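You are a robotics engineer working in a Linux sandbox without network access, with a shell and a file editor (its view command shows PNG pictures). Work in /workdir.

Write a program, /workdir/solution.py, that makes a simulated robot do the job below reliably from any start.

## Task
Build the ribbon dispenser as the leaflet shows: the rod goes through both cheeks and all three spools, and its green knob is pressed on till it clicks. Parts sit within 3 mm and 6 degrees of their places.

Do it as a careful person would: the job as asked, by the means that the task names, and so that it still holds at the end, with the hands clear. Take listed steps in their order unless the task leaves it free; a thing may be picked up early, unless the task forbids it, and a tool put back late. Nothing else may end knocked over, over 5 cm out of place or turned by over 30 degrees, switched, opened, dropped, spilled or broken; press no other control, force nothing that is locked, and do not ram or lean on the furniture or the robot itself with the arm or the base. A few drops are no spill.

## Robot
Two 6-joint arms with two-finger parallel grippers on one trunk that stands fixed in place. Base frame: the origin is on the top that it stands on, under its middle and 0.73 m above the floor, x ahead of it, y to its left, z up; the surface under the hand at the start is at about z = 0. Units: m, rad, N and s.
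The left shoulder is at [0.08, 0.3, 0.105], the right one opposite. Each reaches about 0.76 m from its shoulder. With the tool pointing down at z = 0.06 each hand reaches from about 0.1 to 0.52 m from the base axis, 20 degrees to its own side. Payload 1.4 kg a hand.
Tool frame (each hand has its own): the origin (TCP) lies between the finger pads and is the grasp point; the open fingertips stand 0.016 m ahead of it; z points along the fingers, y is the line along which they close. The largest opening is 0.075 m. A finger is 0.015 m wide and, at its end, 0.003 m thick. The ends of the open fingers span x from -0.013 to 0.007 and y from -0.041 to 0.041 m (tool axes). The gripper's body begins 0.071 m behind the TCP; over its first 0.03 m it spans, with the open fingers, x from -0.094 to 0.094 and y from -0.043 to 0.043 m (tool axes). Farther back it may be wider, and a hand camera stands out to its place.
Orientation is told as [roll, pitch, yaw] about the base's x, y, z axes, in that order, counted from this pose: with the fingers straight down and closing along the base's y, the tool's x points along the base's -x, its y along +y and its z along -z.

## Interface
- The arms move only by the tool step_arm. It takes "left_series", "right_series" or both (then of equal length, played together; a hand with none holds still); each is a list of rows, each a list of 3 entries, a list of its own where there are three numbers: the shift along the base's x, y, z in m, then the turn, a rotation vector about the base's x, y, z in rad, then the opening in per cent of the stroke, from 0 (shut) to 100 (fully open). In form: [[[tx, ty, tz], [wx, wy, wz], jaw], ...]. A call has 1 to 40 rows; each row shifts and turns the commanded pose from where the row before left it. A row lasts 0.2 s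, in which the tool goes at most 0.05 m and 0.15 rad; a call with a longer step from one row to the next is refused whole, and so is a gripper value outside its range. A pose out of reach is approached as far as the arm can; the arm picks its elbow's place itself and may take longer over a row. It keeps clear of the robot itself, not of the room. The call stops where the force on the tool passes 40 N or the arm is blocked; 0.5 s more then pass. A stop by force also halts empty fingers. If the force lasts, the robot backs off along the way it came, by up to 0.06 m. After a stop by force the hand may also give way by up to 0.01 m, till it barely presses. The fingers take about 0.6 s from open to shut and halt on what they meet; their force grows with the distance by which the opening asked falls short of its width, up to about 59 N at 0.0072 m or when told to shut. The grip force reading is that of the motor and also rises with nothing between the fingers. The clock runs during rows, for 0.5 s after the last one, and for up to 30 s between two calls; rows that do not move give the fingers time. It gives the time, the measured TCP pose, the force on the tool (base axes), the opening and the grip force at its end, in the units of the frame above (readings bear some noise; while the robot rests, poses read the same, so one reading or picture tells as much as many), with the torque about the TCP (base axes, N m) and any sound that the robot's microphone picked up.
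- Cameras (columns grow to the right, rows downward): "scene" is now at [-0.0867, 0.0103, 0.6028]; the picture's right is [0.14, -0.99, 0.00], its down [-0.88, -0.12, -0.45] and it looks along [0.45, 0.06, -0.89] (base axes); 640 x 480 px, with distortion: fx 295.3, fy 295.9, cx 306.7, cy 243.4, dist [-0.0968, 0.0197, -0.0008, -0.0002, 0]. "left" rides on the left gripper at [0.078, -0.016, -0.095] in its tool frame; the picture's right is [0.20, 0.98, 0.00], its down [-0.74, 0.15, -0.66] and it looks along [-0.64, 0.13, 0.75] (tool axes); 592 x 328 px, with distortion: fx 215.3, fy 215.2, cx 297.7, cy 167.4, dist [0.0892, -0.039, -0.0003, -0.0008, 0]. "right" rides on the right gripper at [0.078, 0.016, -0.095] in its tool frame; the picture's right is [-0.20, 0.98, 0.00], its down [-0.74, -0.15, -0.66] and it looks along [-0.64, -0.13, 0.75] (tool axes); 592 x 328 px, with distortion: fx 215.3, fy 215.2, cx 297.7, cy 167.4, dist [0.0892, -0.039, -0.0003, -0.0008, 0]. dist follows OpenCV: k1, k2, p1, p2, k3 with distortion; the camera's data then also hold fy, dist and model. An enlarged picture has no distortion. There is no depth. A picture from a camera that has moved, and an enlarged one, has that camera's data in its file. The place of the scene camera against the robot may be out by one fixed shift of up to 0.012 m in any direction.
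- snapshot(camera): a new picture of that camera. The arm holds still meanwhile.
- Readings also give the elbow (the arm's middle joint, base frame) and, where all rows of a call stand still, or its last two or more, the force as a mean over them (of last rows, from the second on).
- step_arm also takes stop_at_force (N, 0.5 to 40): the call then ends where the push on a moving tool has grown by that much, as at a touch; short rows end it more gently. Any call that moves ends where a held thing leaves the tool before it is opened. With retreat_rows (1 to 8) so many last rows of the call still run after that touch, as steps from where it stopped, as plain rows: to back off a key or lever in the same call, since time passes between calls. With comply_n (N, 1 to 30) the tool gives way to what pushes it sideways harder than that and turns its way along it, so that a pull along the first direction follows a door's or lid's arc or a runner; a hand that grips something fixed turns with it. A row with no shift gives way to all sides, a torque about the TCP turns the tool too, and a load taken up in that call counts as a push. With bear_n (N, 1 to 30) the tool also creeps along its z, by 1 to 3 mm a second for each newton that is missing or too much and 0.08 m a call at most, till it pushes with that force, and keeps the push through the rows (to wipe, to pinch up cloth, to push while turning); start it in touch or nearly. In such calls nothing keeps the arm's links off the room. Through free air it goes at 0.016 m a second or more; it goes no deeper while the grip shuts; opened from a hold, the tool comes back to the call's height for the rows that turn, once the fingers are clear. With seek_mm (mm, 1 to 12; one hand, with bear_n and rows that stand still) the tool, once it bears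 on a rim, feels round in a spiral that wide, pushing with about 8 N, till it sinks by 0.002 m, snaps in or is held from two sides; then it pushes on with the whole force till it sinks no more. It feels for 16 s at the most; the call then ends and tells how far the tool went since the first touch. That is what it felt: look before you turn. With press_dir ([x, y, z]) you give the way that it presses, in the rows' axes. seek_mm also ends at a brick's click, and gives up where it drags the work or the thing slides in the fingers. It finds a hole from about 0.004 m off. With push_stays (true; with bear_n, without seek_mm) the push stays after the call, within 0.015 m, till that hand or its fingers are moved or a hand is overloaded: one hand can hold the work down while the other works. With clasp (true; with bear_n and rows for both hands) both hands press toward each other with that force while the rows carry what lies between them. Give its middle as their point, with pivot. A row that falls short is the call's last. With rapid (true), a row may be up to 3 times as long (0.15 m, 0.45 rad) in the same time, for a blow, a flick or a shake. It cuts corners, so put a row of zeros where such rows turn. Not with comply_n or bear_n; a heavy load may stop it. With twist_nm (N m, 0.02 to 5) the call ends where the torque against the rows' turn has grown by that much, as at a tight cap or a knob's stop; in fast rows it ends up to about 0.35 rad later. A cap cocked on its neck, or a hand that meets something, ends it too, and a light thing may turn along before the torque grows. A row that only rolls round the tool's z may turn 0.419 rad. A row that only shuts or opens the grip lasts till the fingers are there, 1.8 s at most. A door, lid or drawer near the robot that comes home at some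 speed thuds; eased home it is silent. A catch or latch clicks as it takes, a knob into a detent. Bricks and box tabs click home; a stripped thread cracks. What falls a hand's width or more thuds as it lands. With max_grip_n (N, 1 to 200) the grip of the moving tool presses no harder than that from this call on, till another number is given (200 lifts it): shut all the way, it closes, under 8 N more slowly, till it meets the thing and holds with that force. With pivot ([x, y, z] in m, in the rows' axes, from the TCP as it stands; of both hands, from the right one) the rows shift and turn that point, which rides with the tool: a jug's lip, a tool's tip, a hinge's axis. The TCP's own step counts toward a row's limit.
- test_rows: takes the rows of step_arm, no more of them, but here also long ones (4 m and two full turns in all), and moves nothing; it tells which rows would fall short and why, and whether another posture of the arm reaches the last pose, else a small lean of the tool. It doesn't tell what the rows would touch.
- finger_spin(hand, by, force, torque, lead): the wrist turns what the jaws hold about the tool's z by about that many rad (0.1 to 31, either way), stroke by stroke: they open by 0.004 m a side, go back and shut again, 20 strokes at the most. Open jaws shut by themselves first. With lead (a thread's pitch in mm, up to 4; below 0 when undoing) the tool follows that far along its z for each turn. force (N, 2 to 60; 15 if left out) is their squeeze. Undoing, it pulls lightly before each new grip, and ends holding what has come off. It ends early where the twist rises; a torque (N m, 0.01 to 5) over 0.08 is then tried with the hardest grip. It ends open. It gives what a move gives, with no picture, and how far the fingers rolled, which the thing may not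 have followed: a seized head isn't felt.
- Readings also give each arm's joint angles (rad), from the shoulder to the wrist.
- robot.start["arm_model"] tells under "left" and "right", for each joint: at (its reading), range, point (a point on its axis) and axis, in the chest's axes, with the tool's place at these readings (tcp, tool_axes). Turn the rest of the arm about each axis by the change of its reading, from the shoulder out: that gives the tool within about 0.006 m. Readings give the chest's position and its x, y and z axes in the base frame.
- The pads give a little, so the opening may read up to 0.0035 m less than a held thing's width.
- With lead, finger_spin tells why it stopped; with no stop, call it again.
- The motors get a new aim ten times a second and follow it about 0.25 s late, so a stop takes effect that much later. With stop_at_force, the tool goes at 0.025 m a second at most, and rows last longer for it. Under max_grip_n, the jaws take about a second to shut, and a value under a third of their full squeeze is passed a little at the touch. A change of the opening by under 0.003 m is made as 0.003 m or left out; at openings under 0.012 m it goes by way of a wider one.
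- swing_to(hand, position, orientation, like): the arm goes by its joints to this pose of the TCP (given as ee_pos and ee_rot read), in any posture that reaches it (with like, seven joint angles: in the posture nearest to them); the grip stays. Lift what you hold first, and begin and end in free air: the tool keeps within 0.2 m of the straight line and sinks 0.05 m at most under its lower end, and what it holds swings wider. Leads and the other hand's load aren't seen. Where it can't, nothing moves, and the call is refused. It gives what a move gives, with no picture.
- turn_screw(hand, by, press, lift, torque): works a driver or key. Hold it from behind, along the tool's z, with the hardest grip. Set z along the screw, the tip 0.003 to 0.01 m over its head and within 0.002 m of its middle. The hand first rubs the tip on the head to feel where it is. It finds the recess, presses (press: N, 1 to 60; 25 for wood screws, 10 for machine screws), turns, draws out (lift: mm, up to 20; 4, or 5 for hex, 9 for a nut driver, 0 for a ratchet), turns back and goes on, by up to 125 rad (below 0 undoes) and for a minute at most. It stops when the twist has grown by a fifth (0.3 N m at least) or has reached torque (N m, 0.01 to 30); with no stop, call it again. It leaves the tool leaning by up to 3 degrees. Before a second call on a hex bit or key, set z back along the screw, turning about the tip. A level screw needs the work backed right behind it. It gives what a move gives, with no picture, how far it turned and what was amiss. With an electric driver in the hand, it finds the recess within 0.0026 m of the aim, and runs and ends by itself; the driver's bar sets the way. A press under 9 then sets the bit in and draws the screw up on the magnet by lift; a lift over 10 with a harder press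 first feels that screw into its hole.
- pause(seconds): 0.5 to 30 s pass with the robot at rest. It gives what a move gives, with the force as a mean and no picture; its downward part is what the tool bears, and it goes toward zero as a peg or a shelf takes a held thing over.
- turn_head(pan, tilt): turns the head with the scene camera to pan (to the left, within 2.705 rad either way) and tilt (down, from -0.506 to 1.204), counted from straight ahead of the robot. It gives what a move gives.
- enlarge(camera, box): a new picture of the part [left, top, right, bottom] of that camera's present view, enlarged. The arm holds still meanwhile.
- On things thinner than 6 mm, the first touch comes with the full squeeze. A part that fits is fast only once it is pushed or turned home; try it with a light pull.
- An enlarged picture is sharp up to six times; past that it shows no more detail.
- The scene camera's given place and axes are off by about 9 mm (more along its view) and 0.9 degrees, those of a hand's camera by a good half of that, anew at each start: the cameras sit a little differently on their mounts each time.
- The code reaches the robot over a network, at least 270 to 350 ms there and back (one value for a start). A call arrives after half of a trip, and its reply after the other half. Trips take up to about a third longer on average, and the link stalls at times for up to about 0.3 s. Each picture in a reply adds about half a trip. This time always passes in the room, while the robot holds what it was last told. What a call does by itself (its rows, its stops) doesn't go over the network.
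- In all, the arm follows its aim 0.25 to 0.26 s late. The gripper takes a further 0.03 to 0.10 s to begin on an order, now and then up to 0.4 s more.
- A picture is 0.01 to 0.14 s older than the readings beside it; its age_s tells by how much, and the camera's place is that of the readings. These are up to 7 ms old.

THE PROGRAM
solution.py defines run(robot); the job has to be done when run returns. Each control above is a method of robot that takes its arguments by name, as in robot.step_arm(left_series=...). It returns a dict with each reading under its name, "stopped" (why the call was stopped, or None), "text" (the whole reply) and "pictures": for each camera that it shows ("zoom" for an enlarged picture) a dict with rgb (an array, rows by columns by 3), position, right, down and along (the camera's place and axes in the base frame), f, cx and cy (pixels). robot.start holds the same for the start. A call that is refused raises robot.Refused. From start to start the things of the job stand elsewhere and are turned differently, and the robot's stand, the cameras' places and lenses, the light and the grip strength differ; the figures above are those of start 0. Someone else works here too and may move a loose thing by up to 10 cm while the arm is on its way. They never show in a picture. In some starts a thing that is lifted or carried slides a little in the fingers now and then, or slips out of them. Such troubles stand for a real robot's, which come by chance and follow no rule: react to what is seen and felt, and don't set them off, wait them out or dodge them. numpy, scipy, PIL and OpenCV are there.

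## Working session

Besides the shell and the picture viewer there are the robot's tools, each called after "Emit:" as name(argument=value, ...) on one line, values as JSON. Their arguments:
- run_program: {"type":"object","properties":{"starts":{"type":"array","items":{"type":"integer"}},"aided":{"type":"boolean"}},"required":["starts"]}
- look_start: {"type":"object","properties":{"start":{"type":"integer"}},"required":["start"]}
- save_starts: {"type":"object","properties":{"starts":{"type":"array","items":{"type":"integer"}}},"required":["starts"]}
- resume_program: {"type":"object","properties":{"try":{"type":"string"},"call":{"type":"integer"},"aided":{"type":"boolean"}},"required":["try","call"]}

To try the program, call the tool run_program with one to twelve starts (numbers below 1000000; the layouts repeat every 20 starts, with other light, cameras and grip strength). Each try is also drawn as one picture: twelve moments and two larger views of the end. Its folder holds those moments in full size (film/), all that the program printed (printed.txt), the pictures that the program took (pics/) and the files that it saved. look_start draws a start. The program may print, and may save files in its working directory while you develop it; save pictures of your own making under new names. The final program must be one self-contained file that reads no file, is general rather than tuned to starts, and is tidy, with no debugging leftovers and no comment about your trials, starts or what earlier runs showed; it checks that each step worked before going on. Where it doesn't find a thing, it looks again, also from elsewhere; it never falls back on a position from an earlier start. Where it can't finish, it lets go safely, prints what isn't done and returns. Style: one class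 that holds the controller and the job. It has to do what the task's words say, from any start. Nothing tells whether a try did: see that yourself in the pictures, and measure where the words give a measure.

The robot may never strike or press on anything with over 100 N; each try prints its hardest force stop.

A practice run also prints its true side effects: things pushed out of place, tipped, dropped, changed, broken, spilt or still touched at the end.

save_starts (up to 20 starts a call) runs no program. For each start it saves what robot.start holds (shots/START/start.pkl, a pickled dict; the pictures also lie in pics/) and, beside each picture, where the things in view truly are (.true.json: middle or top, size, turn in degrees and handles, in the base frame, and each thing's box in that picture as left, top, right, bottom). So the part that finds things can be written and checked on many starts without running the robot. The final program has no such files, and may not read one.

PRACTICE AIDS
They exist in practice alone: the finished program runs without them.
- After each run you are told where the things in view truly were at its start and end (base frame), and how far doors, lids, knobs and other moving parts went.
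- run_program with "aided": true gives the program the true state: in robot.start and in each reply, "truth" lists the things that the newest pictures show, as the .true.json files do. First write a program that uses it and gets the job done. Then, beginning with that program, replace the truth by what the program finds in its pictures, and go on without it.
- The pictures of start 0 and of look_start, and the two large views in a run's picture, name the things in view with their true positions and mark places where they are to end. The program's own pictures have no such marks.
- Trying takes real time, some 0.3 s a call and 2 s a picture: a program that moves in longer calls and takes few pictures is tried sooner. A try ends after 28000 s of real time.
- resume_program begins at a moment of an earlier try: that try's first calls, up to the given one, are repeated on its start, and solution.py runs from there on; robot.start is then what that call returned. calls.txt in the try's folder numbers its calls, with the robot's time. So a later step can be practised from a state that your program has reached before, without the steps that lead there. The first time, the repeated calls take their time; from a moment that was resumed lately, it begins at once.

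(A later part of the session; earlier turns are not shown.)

```bash
cd /workdir && sed -n 800,1000p src/g_control.py; cat src/f_plan.py
```

```text
        tip = self.rod_tip()
        return -95 < tip[0] < 72 and np.linalg.norm(tip[1:]) < 8 and self.in_base("rod")[0, 0] > 0.97

    def hold_rod(self):
        """Takes the rod by its head as it lies in the holes."""
        pose = where(self.things["rod"])
        carry = self.best_carry("rod", self.takes("rod", pose, ["right"], True), pose)
        if not carry:
            raise RuntimeError("the rod's head is out of reach")
        self.pick("rod", carry)
        self.hands["right"].roll = turn_between(self.in_base("rod")[:3, 0], X) @ self.in_base("rod")[:3, :3]

    def thread_rod(self):
        base, rod, entered = self.things["base"], self.things["rod"], self.rod_entered()
        if entered:
            self.hold_rod()
        else:
            self.hands["right"].roll = self.fetch("rod", frame((0.088 + ROD, 0, AXIS)), ["right"])[1][:3, :3]
            self.go("right", self.route("right", self.rod_at(100), 0.09))
        self.hands["left"].opening = STROKE
        beyond = frame(np.minimum(base.local[:3, 3] + [0.12, 0.02, 0.12], 0.38), tool_axes(-115, 35))
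        self.go("left", self.route("left", beyond), 0.04)
        checkpoint(self, "rod held")
        for tip in [self.rod_tip()[0]] if entered else (92, 83, 75):
            self.slide_rod(tip, cameras=CAMERAS)
        rod.slack = ROD_GUIDED
        self.push_rod()
        attach(rod, base, where(base) @ frame((PLACES["rod"] + 2 * MM, 0, ROD_HEIGHT)), IN_HOLES)
        self.release("right")

    def knob_at(self, depth, aside=(0, 0)):
        """The left tool's pose that holds the knob this deep on the rod's tip, and this far from the axis (mm)."""
        place = frame(np.array([self.rod_tip()[0] + depth - 11, *aside]) * MM + AXIS * Z, self.hands["left"].roll)
        return self.tool_for("left", where(self.things["base"]) @ place)

    def knob_depth(self):
        note("KNOB", apply(self.in_base("rod"), -ROD * X) / MM - [0, 0, AXIS / MM], apply(self.in_base("knob"), 11 * MM * X) / MM - [0, 0, AXIS / MM], self.in_base("knob")[1:3, 0] / DEG, self.things["base"].local[:2, 3] / MM)
        return apply(self.in_base("knob"), 11 * MM * X)[0] / MM - self.rod_tip()[0]

    def slip_knob_on(self):
        """Tries the knob's mouth on the rod's tip and round it till it slips on."""
        hand, base, rod, knob = self.hands["left"], *(self.things[name] for name in ("base", "rod", "knob"))
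        for aside in PECKS:
            self.settle("left", self.knob_at(-13, aside))
            self.look(["scene", "left"], base, rod, knob)
            self.slide("left", self.knob_at, self.knob_depth(), -4, aside)
            self.look(["scene", "left"], base, rod, knob)
            sag = hand.sag.copy()
            self.slide("left", self.knob_at, self.knob_depth(), 6, aside)
            if self.knob_depth() > 3:
                return
            hand.sag = sag
        raise RuntimeError("the knob does not find the rod's tip")

    def squeeze(self):
        """Presses the hands toward each other, harder and harder till the knob clicks, and keeps them in line."""
        along = where(self.things["base"])[:3, 0]
        goals = {name: hand.local for name, hand in self.hands.items()}
        sags = {name: hand.sag.copy() for name, hand in self.hands.items()}
        force, rise, self.clicked = 0.0, 2.0, False
        while force > 0 or rise > 0:
            force = max(force + rise, 0)
            for name, hand in self.hands.items():
                stray = twist_to(goals[name], hand.local)
                ahead = np.r_[along * (stray[:3] @ along), 0, 0, 0]
                goals[name] = nudge(goals[name], ahead * (name == "left"))
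                hand.sag, hand.push = hand.sag + 0.4 * (stray - ahead), along * force * hand.side
            pressed = self.move({name: [goal] for name, goal in goals.items()}, 0.005)
            note("PRESS", force, *[show(twist_to(goals[name], self.hands[name].local)) for name in HANDS])
            self.clicked |= any(sound in str(self.reading.get("heard")) for sound in ("snap", "click"))
            if self.clicked or force >= 30 or not pressed:
                force, rise = force * pressed, -4.0
        for name, hand in self.hands.items():
            hand.sag, hand.push = sags[name], np.zeros(3)

    def press_knob(self):
        base, rod, knob = (self.things[name] for name in ("base", "rod", "knob"))
        _, seat = self.fetch("knob", frame((PLACES["knob"] - 0.025, 0, AXIS)), ["left"])
        self.hands["left"].roll = seat[:3, :3]
        self.go("left", self.route("left", self.knob_at(-30)))
        self.hold_rod()
        rod.slack, short = ROD_GUIDED, self.in_base("rod")[0, 3] - PLACES["rod"] + MM
        self.go("right", [nudge(self.hands["right"].local, np.r_[-short * where(base)[:3, 0], 0, 0, 0])], 0.002, shake=0.01)
        checkpoint(self, "both held")
        self.slip_knob_on()
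        self.squeeze()
        if not self.clicked:
            raise RuntimeError("the knob does not click")
        for part in (rod, knob):
            attach(part, base, where(base) @ frame((PLACES[part.name] + MM, 0, ROD_HEIGHT)), IN_HOLES)
        self.release(*HANDS)

    def missing(self):
        """The parts that are still to be fitted, in their order."""
        return [name for name in PLACES if name not in self.things or self.things[name].parent is not self.things["base"]
                or abs(self.in_base(name)[0, 3] - PLACES[name]) > 7 * MM or name == "knob" and not self.clicked]

    def add_part(self, name):
        self.draw_rack_out()
        self.place_base()
        checkpoint(self, name)
        if name == "rod":
            self.thread_rod()
        elif name == "knob":
            self.press_knob()
        else:
            hand, seat = self.fetch(name, frame((PLACES[name], 0, AXIS)), HANDS)
            self.insert(hand, self.things["base"], seat, CAMERAS)

    def misfits(self):
        """Measures the dispenser from above and from both ends; gives the parts that are off their places."""
        parts = [self.things[name] for name in PLACES]
        for hand in HANDS:
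            self.watch(hand)
        for part in parts:
            part.slack = slack(1.5, (2 * (part.name in CHEEKS), 2, 2))
        self.look(CAMERAS, self.things["base"])
        self.park(*HANDS)
        places = {name: self.in_base(name) for name in PLACES}
        note("FINAL", *[name + show(np.r_[place[:3, 3] - (PLACES[name], 0, AXIS), 0, place[1:3, 0]]) for name, place in places.items()])
        return [name for name, place in places.items() if share_seen(self.things[name]) < 0.35
                or abs(place[0, 0]) < np.cos(6 * DEG) or np.linalg.norm(place[:3, 3] - (PLACES[name], 0, AXIS)) > 3 * MM]

    # ------------------------------------------------------------ setbacks

    def put_back(self, hand, by_sight):
        """Returns the hand's load to where it was taken, by sight or by touch alone; a rod that is well in stays in."""
        load, (holder, place), base = self.hands[hand].load, self.hands[hand].source, self.things["base"]
        if load.name == "rod":
            for tip in (42, 63, 85):
                if by_sight and holder is not base and self.rod_entered() and 15 < self.rod_tip()[0] < tip:
                    self.slide_rod(tip, cameras=("scene", hand))
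            if self.rod_entered():
                attach(load, base, where(load), IN_HOLES)
                return self.release(hand)
        if load.name == "knob" and np.linalg.norm(self.in_base("knob")[:3, 3] - (PLACES["knob"], 0, AXIS)) < 0.025:
            self.go(hand, [frame(-0.025 * where(base)[:3, 0]) @ self.hands[hand].local], 0.002)
        if load is base:
            self.go(hand, [raised(self.hands[hand].local, -where(base)[2, 3])], 0.004)
        elif not by_sight:
            self.set_down(hand, None, where(holder) @ place)
        elif holder is not None and (load.name in CHEEKS or holder is base):
            self.insert(hand, holder, place, ("scene", hand))
        else:
            self.set_down(hand, holder, place)

    def let_go(self):
        """Frees both hands after a setback; what has got away from them is marked as lost."""
        for name, hand in self.hands.items():
            hand.sag, hand.push, hand.sighted = np.zeros(6), np.zeros(3), frame()
            if hand.load is None and hand.local[2, 3] < 0.1:
                self.release(name)
        self.park(*[name for name, hand in self.hands.items() if hand.load is None])
        for name, hand in self.hands.items():
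            for by_sight in (True, False):
                try:
                    if self.holds(name):
                        self.go(name, [hand.local], 0.004)
                        self.put_back(name, by_sight)
                except (RuntimeError, self.robot.Refused) as setback:
                    note("TROUBLE in put_back:", setback)
                    print(f"While putting back: {setback}.")
            if hand.load is self.things.get("base") and hand.load is not None:
                attach(hand.load, None, level(where(hand.load)), ON_TABLE)
            elif hand.load is not None:
                self.lose(hand.load)
            if hand.load is not None:
                self.release(name)
            self.park(name)
            hand.errors = np.zeros(9)
        self.follow_readings()

    def work(self):
        """Takes stock and adds the next part, till none is missing; after a setback it first frees the hands."""
        setbacks = 0
        for _ in range(MOST_STEPS):
            try:
                if self.overview is None:
                    self.calibrate((0.0, 0.12, -0.12)[setbacks % 3])
                    self.survey()
                else:
                    self.take_stock()
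                if not self.missing():
                    misfits = self.misfits()
                    print(f"Not seen to sit right: {', '.join(misfits)}." if misfits else "The dispenser is built.")
                    return
                self.add_part(self.missing()[0])
            except (RuntimeError, ValueError, IndexError, self.robot.Refused) as setback:
                note("TROUBLE", repr(setback), trace_text(setback))
                checkpoint(self, "trouble")
                print(f"Setback: {setback}.")
                self.let_go()
                setbacks += 1
                if setbacks == MOST_SETBACKS:
                    break
        self.park(*HANDS)
        print(f"Not done: {', '.join(self.missing()) or 'the last check'}.")


def run(robot):
    DispenserBuilder(robot).work()


# ---------------------------------------------------------------- where parts wait and where they go

ON_TABLE = slack((3, 3, 0.2), (0.1, 0.1, 2))
SHIFTED = slack((10, 10, 0), (0, 0, 5))
IN_SLOT = slack(0.4, (0.7, 2, 0.7))
IN_BAY = slack(0.5, (0, 1, 1))
IN_TROUGH = slack((5, 1, 1), (0, 2, 2))
IN_HOLES = slack((3, 0.5, 0.5), (0, 0.3, 0.3))
ROD_GUIDED = slack((1.2, 0.5, 0.5), (0, 0.7, 0.2))
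TUMBLED = slack(3, 10)
UNSIGHTED = slack(8, 3)
MOST_SAG = slack((5, 5, 12), 1.5)
WAITING = {"cheek 1": ("rack", (26, 0, 15 + HOLE), IN_SLOT), "cheek 2": ("rack", (-26, 0, 15 + HOLE), IN_SLOT),
           "red": ("spool rest", (56, 0, 36), IN_TROUGH), "yellow": ("spool rest", (-60, 0, 36), IN_TROUGH),
           "blue": ("spool rest", (-4, 0, 36), IN_TROUGH), "rod": ("rod rest", (79.5, 26, 22.5), IN_TROUGH),
           "knob": ("rod rest", (-70, -24, 22), IN_TROUGH)}
PLACES = {"cheek 1": -SLOT, "cheek 2": SLOT, **{colour: bay * MM for colour, (_, bay) in SPOOLS.items()},
          "rod": 0.081, "knob": -0.083}
SEATED = {name: IN_SLOT if name in CHEEKS else IN_BAY if name in SPOOLS else IN_HOLES for name in PLACES}
MOST_STEPS, MOST_SETBACKS = 30, 14
WORK_SPOT, WORK_YAW = np.array([0.22, 0.02]), -90 * DEG
MEETING_SPOT = np.array([0.29, 0.0, 0.17])
HOVER = 0.035
BARRED_ZONES = np.array([0.11, 0.15, 0.15])     # no hand gets nearer to the head's pole or to the two shoulders
HOLES = ((75, 63), (54, 42), (23, 11), (-14, -26), (-57, -69))     # the rod's tip before and behind each (mm)
PECKS = ((0, 0), (0, 0), (0, -1.3), (0, 1.3), (-1.3, 0), (1.3, 0), (0, -2.8), (0, 2.8), (-2.8, 0), (2.8, 0))


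def raised(pose, height):
    return nudge(pose, [0, 0, height, 0, 0, 0])


def backed(tool, distance):
    """A tool's pose drawn back from a part: in free air along its fingers, else upward between their planes."""
    way = -tool[:3, 2] if tool[2, 3] > 0.11 else unit(Z - tool[2, 1] * tool[:3, 1])
    return nudge(tool, np.r_[distance * way, 0, 0, 0])


def level(pose):
    """The pose of a board that has come to lie flat on the table."""
    return frame(pose[:3, 3] * [1, 1, 0], rot(Z * heading(pose[:3, 0])))


def lay(part):
    """Lets a part lie loose where it is; its height is known better than its place."""
    pose, turned = where(part), part.name not in CHEEKS
    pose = pose @ frame(axes=rot(X * np.arctan2(-pose[2, 1], pose[2, 2]) * turned))
    attach(part, None, pose, slack(0.4 + 4 * (1 - np.abs(pose[2, :3])) ** 2, (0 if turned else 3, 3, 3)))


def grips(name):
    """Ways to hold a part: the tool's pose in the part's frame. The final ones serve to fit the part.

    The first family of each part suits it as it waits in its holder, the others as it may lie after a fall."""
    def family(yaws, tilts, spot, pad, width, final, cost=0.0, play=0.7, rolls=(0,)):
        turns = [tool_axes(yaw, tilt) for yaw in yaws for tilt in tilts]
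        return [SimpleNamespace(pose=frame(axes=rot(X * roll * DEG)) @ frame((spot - axes @ pad) * MM, axes), cost=cost,
                                width=width * MM, final=final, play=play, tilt=35 * (final and name in ("rod", "knob")))
                for roll in rolls for axes in turns]
    faces, sides = (90, -90), (0, 180)
    if name == "base":
        return family(sides, (0, 15), (0, 0, PLATE + 3), (3, 0, 16), 54, True)
    if name in CHEEKS:
        return family((90,), (-20, -10, 0, 10, 20, 30), (0, 0, 12), (-3, 0, 3), 8, True) + \
            family((90,), (-55, -35, 45, 60), (0, 0, 10), (-3, 0, 3), 8, True, 1) + \
            family((90,), (-102, -140), (0, -14, -20), (-3, 0, 5), 8, False) + \
            family((90,), (102, 140), (0, 14, -20), (-3, 0, 5), 8, False) + \
            family((90,), (180,), (0, 0, -26), (-3, 0, 5), 8, False) + \
            family((0,), (-90, -110), (0, 0, -36.5), (6, 0, 13.2), 40, False, 0, 3) + \
            family((0,), (-65,), (0, 0, -37.5), (6, 0, 13.7), 40, False, 0, 3) + \
            family((0,), (115,), (0, 0, -37.5), (1, 0, 15.8), 40, False, 0.5, 3) + \
            family((0,), (-90, 90), (0, 9.2, 0), (1, 0, 13.2), 65.5, False, 1, 3, (-45, -90, -135)) + \
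            family((0,), (-65, 115), (0, 9.2, 0), (3, 0, 15), 65.5, False, 1, 3, (-45, -90, -135))
    if name in SPOOLS:
        return family((90,), (0,), (0, 0, 15), (-2, 0, 0), SPOOLS[name][0], True) + \
            family((0,), (-48, -25, 0), (0, 0, 0), (2, 0, 11), 53, True, 2, 3) + \
            family((0,), (25, 52), (0, 0, 0), (-3, 0, 8), 53, True, 2, 3) + \
            family((0,), (70, 90, 110), (0, 0, 0), (0, 0, 10), 53, False, 0, 3)
    if name == "rod":
        return family((180,), (35,), (2, 0, 0), (1, 0, 8), 24, True) + \
            [grip for x in (30, 55, 80) for grip in family(sides, (-20, 0, 20, 35), (-x, 0, 0), (1, 0, 12), 10, False, x / 40)]
    return family((0,), (35,), (-1, 0, 0), (2, 0, 10), 24, True) + \
        family(faces, (0,), (0, 0, 0), (0, 0, 10), 22, False) + \
        family(sides, (-43, -15, 0, 20, 47), (0, 0, 0), (0, 0, 10), 24, False)


def equivalents(name, pose):
    """The poses in which a part looks the same."""
    if name in CHEEKS:
        return [pose, pose @ frame(axes=rot(Z * np.pi))]
    if name == "base":
        return [pose]
    turns = [pose @ frame(axes=rot(X * turn)) for turn in np.arange(0, 360, 10) * DEG]
    return turns + [turn @ frame(axes=rot(Z * np.pi)) for turn in turns] * (name in SPOOLS)


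def holder_places(name):
    """Poses on the holders into which a part can be lowered."""
    holder, place, _ = WAITING[name]
    places = [(holder, place, 0)]
    if name == "knob":
        places += [("rack", (x, 0, 26.2), yaw) for x in (-26, 26) for yaw in (90, -90)]
    return [(holder, frame(np.array(place) * MM, rot(Z * yaw * DEG))) for holder, place, yaw in places]


def table_places(name, points):
    """Poses on the table from which a part with these points may suit a hand, the handiest first."""
    if name == "rod":
        handy, ways = (0.3, -0.2), [(Y * -2.6, yaw) for yaw in (-105, -135, -80)]
    elif name == "knob":
        handy, ways = (0.33, 0.05), [(Y * 0, yaw) for yaw in (-70, -40, -100)]
    else:
        handy, ways = (0.28, 0), [(Y * 90, 0), (Y * 0, 45), (Y * 0, -45)]
    turns = [rot(Z * yaw * DEG) @ rot(lean * DEG) for lean, yaw in ways]
    spots = grid(np.arange(0.12, 0.45, 0.03), np.arange(-0.4, 0.3, 0.03))
    spots = spots[np.argsort(np.linalg.norm((spots - handy) * [1, 0.6], axis=1))]
    return [frame((*spot, -(points @ turn[2]).min()), turn) for spot in spots for turn in turns]


def meetings(side):
    """Poses in which the hand of this side may hold a part out to the other one."""
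    return np.array([frame(MEETING_SPOT, tool_axes(-side * yaw, tilt) @ rot(Z * roll * DEG))
                     for yaw, tilt, roll in grid((20, 50, 80, 110), (10, 30, 50, 70), range(-150, 151, 30))])


def hand_points(gap, camera):
    """Points spread through a hand, for testing what it would touch; all but the fingers get a margin."""
    hulls = [part.corners + 4 * MM * np.sign(part.corners - part.middle) * (part.middle[2] < -0.05)
             for part in hand_shape(gap, camera).solids]
    return np.vstack([(hull[:, None] * share + hull * (1 - share))[np.triu_indices(len(hull))]
                      for hull in hulls for share in (0.3, 0.7)])


def board_gaps(spots, yaws, obstacles):
    """For the base at each spot and yaw, its distance to each obstacle (middle, yaw, half size, height)."""
    gaps = []
    for middle, yaw, half, _ in obstacles:
        offset, turn = spots - middle, yaws - yaw
        mixing = np.abs([np.cos(turn), np.sin(turn)])
        apart = [np.abs(offset[..., 0] * np.cos(along + k * np.pi / 2) + offset[..., 1] * np.sin(along + k * np.pi / 2))
                 - own[k] - other[0] * mixing[k] - other[1] * mixing[1 - k]
                 for along, own, other in ((yaws, np.array(BOARDS["base"]) * MM, half),
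                                           (yaw, half, np.array(BOARDS["base"]) * MM)) for k in (0, 1)]
        gaps.append(np.max(np.broadcast_arrays(*apart), 0))
    return np.stack(gaps, -1)


def work_place(obstacles):
    """Where the base is free and lies across between the arms, with the knob's end on the left: x, y and yaw."""
    places = grid(np.arange(0.13, 0.33, 0.005), np.arange(-0.08, 0.12, 0.005), WORK_YAW + np.arange(-20, 21, 5) * DEG)
    room = board_gaps(places[:, :2], places[:, 2], obstacles).min(-1)
    cost = np.linalg.norm((places[:, :2] - WORK_SPOT) * [1, 1.5], axis=1) + 0.15 * np.abs(places[:, 2] - WORK_YAW)
    return places[np.argmin(cost + 4 * np.maximum(0, 0.02 - room))]


def base_way(start, end, obstacles):
    """Places from start to end that keep the base off the obstacles, or else over the lowest; and their heights."""
    vias = grid(np.arange(0.1, 0.34, 0.02), np.arange(-0.16, 0.17, 0.02), [0, 0.15, 0.5], [0, 0.15, 0.5])
    turn = end[2] - start[2]
    stops = [np.broadcast_to(start, (len(vias), 3)), np.c_[vias[:, :2], start[2] + turn * vias[:, 2]],
             np.c_[vias[:, :2], end[2] - turn * vias[:, 3]], np.broadcast_to(end, (len(vias), 3))]
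    ways = np.concatenate([np.linspace(a, b, 13, axis=1)[:, 1:] for a, b in zip(stops, stops[1:])], 1)
    gaps = board_gaps(ways[..., :2], ways[..., 2], obstacles)
    tops = np.array([obstacle[3] for obstacle in obstacles])
    length = np.linalg.norm(vias[:, :2] - start[:2], axis=1) + np.linalg.norm(vias[:, :2] - end[:2], axis=1)
    best = np.argmin((ramp(gaps, 0.025, -0.01) ** 2 * tops).sum((1, 2)) + 0.1 * length)
    return ways[best], ((gaps[best] < 0.008) * tops).max(-1)
```

```bash
cd /workdir && cat src/d_find.py; cat dev/t54.py; cat dev/t53.py; cat dev/hooks.py
```

```text
# ---------------------------------------------------------------- finding things on the table

CELL = 4 * MM
MAP_LOW, MAP_HIGH = np.array([-0.08, -0.6]), np.array([0.6, 0.56])


def table_cells(height):
    """A grid of points over the table, with rows along x and columns along y."""
    xs, ys = (np.arange(low, high, CELL) for low, high in zip(MAP_LOW, MAP_HIGH))
    return grid(xs, ys, [height]).reshape(len(xs), len(ys), 3)


def table_map(view, image, height):
    """An image of the view resampled onto the table's grid."""
    pixels = project(view, table_cells(height)).astype(np.float32)
    return cv2.remap(np.ascontiguousarray(image), pixels[..., 0], pixels[..., 1], cv2.INTER_LINEAR)


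def table_room(view):
    """For each cell of the table's grid, how far it is from anything that is not bare table."""
    bare = table_map(view, layer(view, 0.7)[1][..., COLOURS.index("table")], 0.0) > 0.3
    return cv2.distanceTransform(cv2.medianBlur(bare.astype(np.uint8), 3), cv2.DIST_L2, 5) * CELL


def peaks(heat, least, apart, count):
    """The cells of a map's peaks, the highest first."""
    heat = heat.copy()
    for _ in range(count):
        cell = np.unravel_index(heat.argmax(), heat.shape)
        if heat[cell] > least:
            yield cell
        cv2.circle(heat, (int(cell[1]), int(cell[0])), apart, 0, -1)


def board_guesses(view, name):
    """Likely poses of a wooden board: rectangles of its size that are not table, with table round them."""
    tone, like = layer(view, 0.7)
    wood, table = like[..., COLOURS.index("wood")], like[..., COLOURS.index("table")]
    if name == "base":
        wood = wood * (0.6 + 0.4 * ramp(tone[..., 1], 0.33, 0.45))
    on_it = {"rod rest": ["green"], "rack": []}.get(name, list(SPOOLS))
    filled = np.max([wood] + [like[..., COLOURS.index(colour)] for colour in on_it], 0)
    filled, table = (table_map(view, image, 0.012) for image in (filled, table))
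    half = np.array(BOARDS[name]) * MM
    offsets = np.stack(np.meshgrid(*[np.arange(-33, 34) * CELL] * 2, indexing="ij"), -1)
    yaws = np.arange(0, 180, 7.5) * DEG
    scores = []
    for yaw in yaws:
        beyond = (np.abs(offsets @ rot(Z * yaw)[:2, :2]) - half).max(-1)
        inner, rim = (mask / mask.sum() for mask in (beyond < 0, (beyond > 0.005) & (beyond < 0.02)))
        scores.append(cv2.filter2D(filled, -1, inner) ** 2 * cv2.filter2D(table, -1, rim))
    best, which = np.max(scores, 0), np.argmax(scores, 0)
    return [frame([*(MAP_LOW + CELL * np.array(cell)), 0], rot(Z * yaws[which[cell]])) for cell in peaks(best, 0.08, 12, 5)]


def part_guesses(view, before, name, last, scene):
    """Likely places of a loose part: where its colour has newly turned up, the nearer to its last place the better."""
    colour, size = {"rod": ("black", 24), "knob": ("green", 24)}.get(name, ("wood" if name in CHEEKS else name, 54))
    tone, like = layer(view, 0.7)
    fresh, cells, eye = like[..., COLOURS.index(colour)], table_cells(0.02), where(view.camera)[:3, 3]
    if before.camera is view.camera:
        fresh = fresh * ramp(contrast(tone - layer(before, 0.7)[0]), 0.1, 0.3)
    if before.camera is view.camera or colour != "wood":
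        scene = [thing for thing in scene if thing.name not in BOARDS]
    covered = cast(eye, unit(cells - eye).reshape(-1, 3), scene)[0] < 2
    fresh = table_map(view, fresh, 0.02) * ~covered.reshape(cells.shape[:2])
    heat = cv2.GaussianBlur(fresh, (0, 0), size * MM / 3 / CELL) / (1 + np.square((cells - last)[..., :2] / 0.15).sum(-1))
    return [cells[cell] for cell in peaks(heat, 0.02, 9, 6)]


def resting_turns(name):
    """The ways in which a loose part can lie."""
    if name in CHEEKS:
        ways = [(Y * 90, 360, 15), (X * 102, 360, 15), (X * 0, 180, 15)]
    elif name in SPOOLS:
        ways = [(Y * 0, 180, 15), (Y * 30, 360, 30), (Y * 60, 360, 45), (Y * 90, 1, 1)]
    elif name == "knob":
        ways = [(Y * 0, 360, 20), (Y * 90, 1, 1), (Y * -90, 1, 1)]
    else:
        ways = [(Y * -2.6, 360, 2)]
    return [rot(Z * yaw * DEG) @ rot(lean * DEG) for lean, most, step in ways for yaw in range(0, most, step)]


def ground(thing, eye, scene, most_pitch, in_front):
    """Slides and pitches a thing along the lines of sight till it rests: as low as it can, or in front of all else."""
    sight, others, rests = thing.local[:3, 3] - eye, [other for other in scene if other is not thing], []
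    for pitch in range(-most_pitch, most_pitch + 1, 2):
        pose = nudge(thing.local, np.r_[0, 0, 0, unit(np.cross(sight, thing.local[:3, 0])) * pitch * DEG])
        points = apply(pose, thing.shape.edges[::3, :3])
        for rise in np.arange(0, 60, 1.5)[::-1 if in_front else 1] * MM - points[:, 2].min():
            shift = sight * rise / sight[2]
            overlap = max(-clearance(points + shift, others), 0)
            rests.append((points[:, 2].mean() + rise + 1.5 * overlap ** 2 / MM, nudge(pose, np.r_[shift, 0, 0, 0])))
            if overlap > 3 * MM if in_front else overlap < MM:
                break
    thing.local = thing.expected = min(rests, key=lambda rest: rest[0])[1]


def fit_quality(view, thing, scene, before=None):
    """How surely a fitted part is there: its own edges speak for it, those that it should hide against it.

    Edges that other things have in the same place do not count, nor do those that an earlier view had too."""
    eye, others = where(view.camera)[:3, 3], [other for other in scene if other is not thing]
    own, known = weighted(visible_edges(view, [thing], scene, 3)), visible_edges(view, others, others, 3, 2000)
    apart = own.pixels[:, None] - known.pixels
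    borrowed = ((np.abs((apart * known.normal).sum(-1)) < 3) & (np.linalg.norm(apart, axis=-1) < 8)
                & (np.abs(own.normal @ known.normal.T) > 0.95)).any(1)
    if before is not None and before.camera is view.camera:
        earlier = SimpleNamespace(**{**vars(own), "pixels": project(before, own.points)})
        borrowed |= (edges_met(*find_edges(before, earlier, 2)) > 0.5) & (own.sides == 0).any(1)
    hidden = cast(eye, unit(known.points - eye), [thing], MM)[0] < np.linalg.norm(known.points - eye, axis=1)
    weight = own.weight * np.where(own.sides[:, 0] == own.sides[:, 1], 0.6, 1)
    weight = weight * ~borrowed * len(weight) / (weight.sum() + 1e-9)
    support, doubt = (edges_met(*find_edges(view, edges, 2.5)) for edges in (own, known))
    return (support @ weight - doubt @ hidden) / (weight.sum() + 15)


def fit_loose(view, before, thing, scene, spot):
    """Tries a loose part round a spot in all ways in which it can lie; gives the best fit's quality and pose."""
    camera, starts, fits, long = where(view.camera), [], [], thing.name == "rod"
    scale = view.focal[0] / apply(inverse(camera), spot)[2]
    shifts = grid(*[np.linspace(-1, 1, 33) * (24, 12)[long] * MM] * 2)
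    for backdrop in ("other", "wood"):
        matches = []
        for turn in resting_turns(thing.name):
            attach(thing, None, frame(spot, turn), TUMBLED)
            edges = weighted(visible_edges(view, [thing], [thing], 3 * MM * scale, 200, 0.4))
            edges.sides[edges.sides == 0] = COLOURS.index(backdrop)
            scores = edge_score(view, edges.pixels + scale * shifts[:, None], edges, 1.5)
            matches.append((scores.max(), frame(spot + camera[:3, :2] @ shifts[scores.argmax()], turn)))
        for _ in range(10):
            starts.append(max(matches, key=lambda match: match[0])[1])
            matches = [match for match in matches if np.linalg.norm(twist_to(match[1], starts[-1])[3:]) > 7 * DEG]
    for seed, start in enumerate(starts + [None] * 8):
        thing.local = start if start is not None else fits[2 * (seed % 2)].pose
        in_front = start is None and seed % 4 > 1
        ground(thing, camera[:3, 3], scene, 16 * (long and start is None), in_front)
        search([view], [thing], scene, thing, TUMBLED / (1, 3)[long], (7, 5, 3) if long else (12, 7, 4), seed)
        for _ in range(2):
            ground(thing, camera[:3, 3], scene, 6 * long, in_front)
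            refine([view], [thing], scene, free=[thing])
        shown, whole = (len(visible_edges(view, [thing], others, 3).points) + 1 for others in (scene, [thing]))
        quality = fit_quality(view, thing, scene, before) * (shown / whole) ** 0.5
        fits.append(SimpleNamespace(quality=quality, pose=thing.local, in_front=in_front))
        fits.sort(key=lambda fit: -fit.quality)
    note("   loose", thing.name, np.array([fit.quality * (1 - 2 * fit.in_front) for fit in fits[:8]]))
    thing.local = fits[0].pose
    ground(thing, camera[:3, 3], scene, 10 * long, fits[0].in_front)
    return fits[0].quality, thing.local
from lib import *
for a in sys.argv[1:]:
    n,c=a.split(':'); j=state(n,int(c),''); j.grips={k:grips(k) for k in j.grips}; j.meets_body=lambda *a:False
    name=j.missing()[0]; t0=time.time(); P=[]
    def note(*a): P.append(a)
    take,on,m=j.best_pass(name,where(j.things['base'])@frame((PLACES[name],0,AXIS)))
    for p in sorted(P,key=lambda p:p[4][0])[::max(len(P)//14,1)]: print(*p)
    print(name,take.hand,m,'\n',m@inverse(take.grip.pose)@on.turn@on.grip.pose,time.time()-t0)
for i,g in enumerate(grips('cheek 1')): print(i,g.pose[:3,3]/MM,g.pose[:3,2],g.pose[:3,1], round(clearance(apply(frame(Z)@g.pose,j.bulk('left',g.width+.001)),[body('c',j.shapes['cheek 1'],None,frame(Z),None)])/MM,1))
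"""replay every find_part (scene camera) of runs: t53.py 35.117 35.101 ..."""
from lib import *
import re
class Out(Exception): pass
def finds(n):
    L=open(rundir(n)+'/log.txt').read().split('\n')
    kinds={int(l.split()[0]):l.split()[3] for l in open(rundir(n)+'/calls.txt') if l.split()[0].isdigit()}
    looks=sorted(int(f[-7:-4]) for f in glob.glob(rundir(n)+'/state/look*'))
    cps=sorted(int(f[-7:-4]) for f in glob.glob(rundir(n)+'/state/[0-9]*'))
    for l in L:
        m=re.match(r'\[(\d+) \d+\]    seats (.*?) \[',l)
        if m and int(m.group(1))-3 in looks:
            c=int(m.group(1)); end=min(int(x[1:].split()[0]) for x in L if ' FOUND ' in x and int(x[1:].split()[0])>=c)
            yield c-3,m.group(2),end,max(x for x in cps if x<c)
def setup(n,c,name,end,cp):
    job=state(n,c); ov=state(n,cp,'').overview
    ov.camera=job.cameras['scene']; ov.smooth=cv2.GaussianBlur(ov.rgb.astype(np.float32),(0,0),0.6); job.overview=ov
    DEV.truth={}
    for call,_,_,r in trace(n):
        if call==c+1: Spy._truth(None,r)
    try: job.look(*job.extra[0])
    except RuntimeError: pass
    job.lose(job.things[name]); return job
if __name__=='__main__':
  _note=note
  def note(*a):
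    if not str(a[0]).startswith('   lock'): _note('   ',*a)
  for n in sys.argv[1:]:
    n,*only=n.split(':')
    for k,(c,name,end,cp) in enumerate(finds(n)):
        if only and str(k) not in only[0].split(','): continue
        print('==',n,k,c,name,flush=True); t0=time.time()
        job=setup(n,c,name,end,cp); part=job.things[name]; views=[]
        def view(*a,**k):
            if job.robot.call>end: raise Out
            views.append(DispenserBuilder.view(job,*a,**k)); return views[-1]
        job.view=view
        try: job.find_part(part,'scene')
        except Out: print('    out of pictures')
        print('    %.0fs'%(time.time()-t0))
        v=min(views[1:],key=lambda v:np.linalg.norm(project(v,where(part)[:3,3])-v.size/2))
        cv2.imwrite(f'/workdir/my/find_{n}_{k}.jpg',draw(v,[part],job.scene())[:,:,::-1])


# ================================================================ development hooks
import pickle as _pickle, time as _time, os as _os
np.set_printoptions(precision=2, suppress=True, linewidth=220)
DEV = SimpleNamespace(log=None, calls=0, t=0.0, truth={}, job=None, quiet=False, drop=None)
TRUE_NAMES = {"dispenser base": "base", "dispenser rod": "rod", "end knob": "knob", "red ribbon spool": "red",
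              "yellow ribbon spool": "yellow", "blue ribbon spool": "blue", "slotted rack": "rack"}


def note(*a):
    if DEV.log is None:
        print(*a)
    else:
        print(f"[{DEV.calls} {DEV.t:.0f}]", *a, file=DEV.log, flush=True)


def show(tw):
    return "(%.1f %.1f %.1f | %.1f %.1f %.1f)" % (*(tw[:3] / MM), *(tw[3:] / DEG))


def draw(view, things, scene, s=1):
    im = cv2.resize(view.rgb, None, fx=s, fy=s, interpolation=cv2.INTER_CUBIC)
    for t in things:
        e = visible_edges(view, [t], scene, 3, 1500)
        if not len(e.points):
            continue
        off, cl = find_edges(view, e, 2.5)
        for p, o, c in zip(e.pixels, off, cl):
            q = ((p + .5) * s - .5) * 16
            cv2.circle(im, (int(q[0]), int(q[1])), 12, (0, 255, 255) if abs(o) < 1.3 and c > .2 else (255, 0, 255), -1, cv2.LINE_AA, 4)
    return im


class Spy:
    def __init__(s, robot):
        s._r, s.start, s.Refused = robot, robot.start, robot.Refused
        s._truth(robot.start)

    def _truth(s, r):
        if r.get("truth"):
            d = {}
            for t in r["truth"]:
                d.setdefault(TRUE_NAMES.get(t["name"], t["name"]), []).append(dict(t, call=DEV.calls))
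            DEV.truth.update(d)

    def __getattr__(s, name):
        def call(**k):
            cut = name == "step_arm" and DEV.drop is not None and DEV.drop(k)
            r = getattr(s._r, name)(**k)
            if cut:
                r["stopped"] = "injected drop"
            DEV.calls += 1
            DEV.t = r.get("t", DEV.t)
            s._truth(r)
            with open("trace.pkl", "ab") as f:
                _pickle.dump((DEV.calls, name, k, {a: b for a, b in r.items() if a != "pictures"}), f)
            for p in r.get("pictures", {}).values():
                p["call"] = DEV.calls
            if name == "test_rows" and "every row" not in r["text"]:
                note("  test", r["text"][:200])
            if name == "step_arm":
                opts = {a: b for a, b in k.items() if "series" not in a}
                hands = [h for h in HANDS if h + "_series" in k]
                extra = [l for l in r["text"].split("\n") if l.strip() and l.split(":")[0] not in r]
                extra += ["STOP " + l[45:] for l in r["text"].split("\n") if "out of reach" in l]
                extra += [f"{a}: {b}" for a, b in r.items() if not a.startswith(("left", "right", "chest", "head", "t", "pictures", "stopped"))]
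                note("  step", len(k[hands[0] + "_series"]), opts or "", *["%s %s F%s g%.1f/%.0f" % (h[0], np.array(r[h + "_ee_pos"]) * 1e3, np.array(r[h + "_ft_force"]), r[h + "_finger_gap"] * 1e3, r[h + "_grasp_force"]) for h in hands],
                     "STOP " + r["stopped"] if r["stopped"] else "", *extra)
            return r
        return call


_make_view = make_view


def make_view(picture, camera):
    v = _make_view(picture, camera)
    v.call = picture.get("call", 0)
    return v


MIDDLE = {"rod": (-76, 0, 0), "base": (0, 0, 17.5), "rod rest": (0, 0, 12), "spool rest": (0, 0, 9), "rack": (0, 0, 7.5), "cheek 1": (0, 0, -8.5), "cheek 2": (0, 0, -8.5)}


def trace_text(e):
    import traceback
    return '' if isinstance(e, RuntimeError) else traceback.format_exc()


def versus(thing, age=3):
    ts = DEV.truth.get("dispenser cheek" if thing.name in CHEEKS else thing.name)
    if not ts or DEV.calls - ts[0]["call"] > age:
        return ""
    p = apply(where(thing), np.array(MIDDLE.get(thing.name, (0, 0, 0))) * MM)
    t = min(ts, key=lambda t: np.linalg.norm(p - t["centre"]))
    extra = " y%.1f" % wrap(heading(where(thing)[:3, 0]) / DEG - t["yaw"], 360 if thing.name == "base" else 90) if thing.name in (*BOARDS, *CHEEKS) else ""
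    return "(%.1f %.1f %.1f%s%s)" % (*((p - t["centre"]) / MM), extra, " t%d" % t["tilt"] if t["tilt"] % 90 else "")


def fit_report(views, things, scene):
    if DEV.log is not None:
        for v in views:
            cv2.imwrite(f"fit/{v.call:03d}.jpg", draw(v, things, scene)[:, :, ::-1], [cv2.IMWRITE_JPEG_QUALITY, 88])
    return " ".join(["  fit", ",".join(f"{v.camera.name[0]}{v.call}" for v in views), *["%s:%s%s" % (t.name.replace("cheek ", "c"), ",".join("%d" % (100 * a / b) if b > 9 else "-" for a, b in t.seen_by.values()), versus(t)) for t in things]])


def dump_state(job, path, extra=None):
    for v in job.stand.views * (job.overview is not None):
        v.layers.clear(); v.smooth = v.rgb = None
    if job.overview is not None:
        job.overview.layers.clear()
    names = {id(v): k for k, v in job.shapes.items() if isinstance(k, str)}
    with open(path, "wb") as f:
        p = _pickle.Pickler(f); p.persistent_id = lambda o: names.get(id(o))
        p.dump(dict({k: v for k, v in job.__dict__.items() if k not in ("robot", "shapes") + ("overview",) * ("look" in path)}, extra=extra))


def load_state(path, robot=None):
    job = DispenserBuilder.__new__(DispenserBuilder)
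    if not hasattr(DEV, "shapes"):
        DEV.shapes = all_shapes()
    job.shapes, job.robot = dict(DEV.shapes), robot
    u = _pickle.Unpickler(open(path, "rb")); u.persistent_load = job.shapes.get
    job.__dict__.update(u.load())
    return job


def checkpoint(job, tag):
    if DEV.log is not None:
        dump_state(job, f"state/{DEV.calls:03d}.pkl")
    note("CHECKPOINT", tag)


_look = DispenserBuilder.look


def _logged_look(self, *a, **k):
    if DEV.log is not None:
        dump_state(self, f"state/look{DEV.calls + 1:03d}.pkl", (a, k))
    return _look(self, *a, **k)


DispenserBuilder.look = _logged_look


def dev_start(robot):
    DEV.log = open("log.txt", "w")
    _os.makedirs("fit", exist_ok=True); _os.makedirs("state", exist_ok=True)
    return Spy(robot)


def resumed(robot, run, call):
    import glob
    DEV.calls = call
    return load_state(glob.glob(f"/workdir/runs/{run}*")[0] + f"/state/{call:03d}.pkl", dev_start(robot))


def drop_once(job, names, seed=0):
    """Opens the fingers in the first long carry of each of these parts."""
    left, rng = list(names), np.random.default_rng(seed + int(job.robot.start["left_ee_pos"][0] * 1e4) + int(job.robot.start["pictures"]["scene"]["f"] * 10))

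    def drop(k):
        for h in HANDS:
            rows, load = k.get(h + "_series"), job.hands[h].load
            if rows and load is not None and load.name in left:
                way = np.linalg.norm(np.cumsum([r[0][:2] for r in rows], 0), axis=1)
                if way[-1] > 0.05:
                    i = int(np.argmax(way > min(rng.choice([0.002, 0.015, 0.04, rng.uniform(0, way[-1])]), way[-1] - 0.005)))
                    left.remove(load.name)
                    note("DROP", load.name, i)
                    k[h + "_series"] = rows[:i] + [[r[0], r[1], 100.0] for r in rows[i:i + 2]] + [[[0, 0, 0], [0, 0, 0], j] for j in (100.0, 0.0)]
                    return True
    DEV.drop = drop


def dev_work(job):
    try:
        job.work()
    except Exception as e:
        note("TROUBLE CRASH", repr(e), trace_text(e))
        print("CRASH", repr(e))
```

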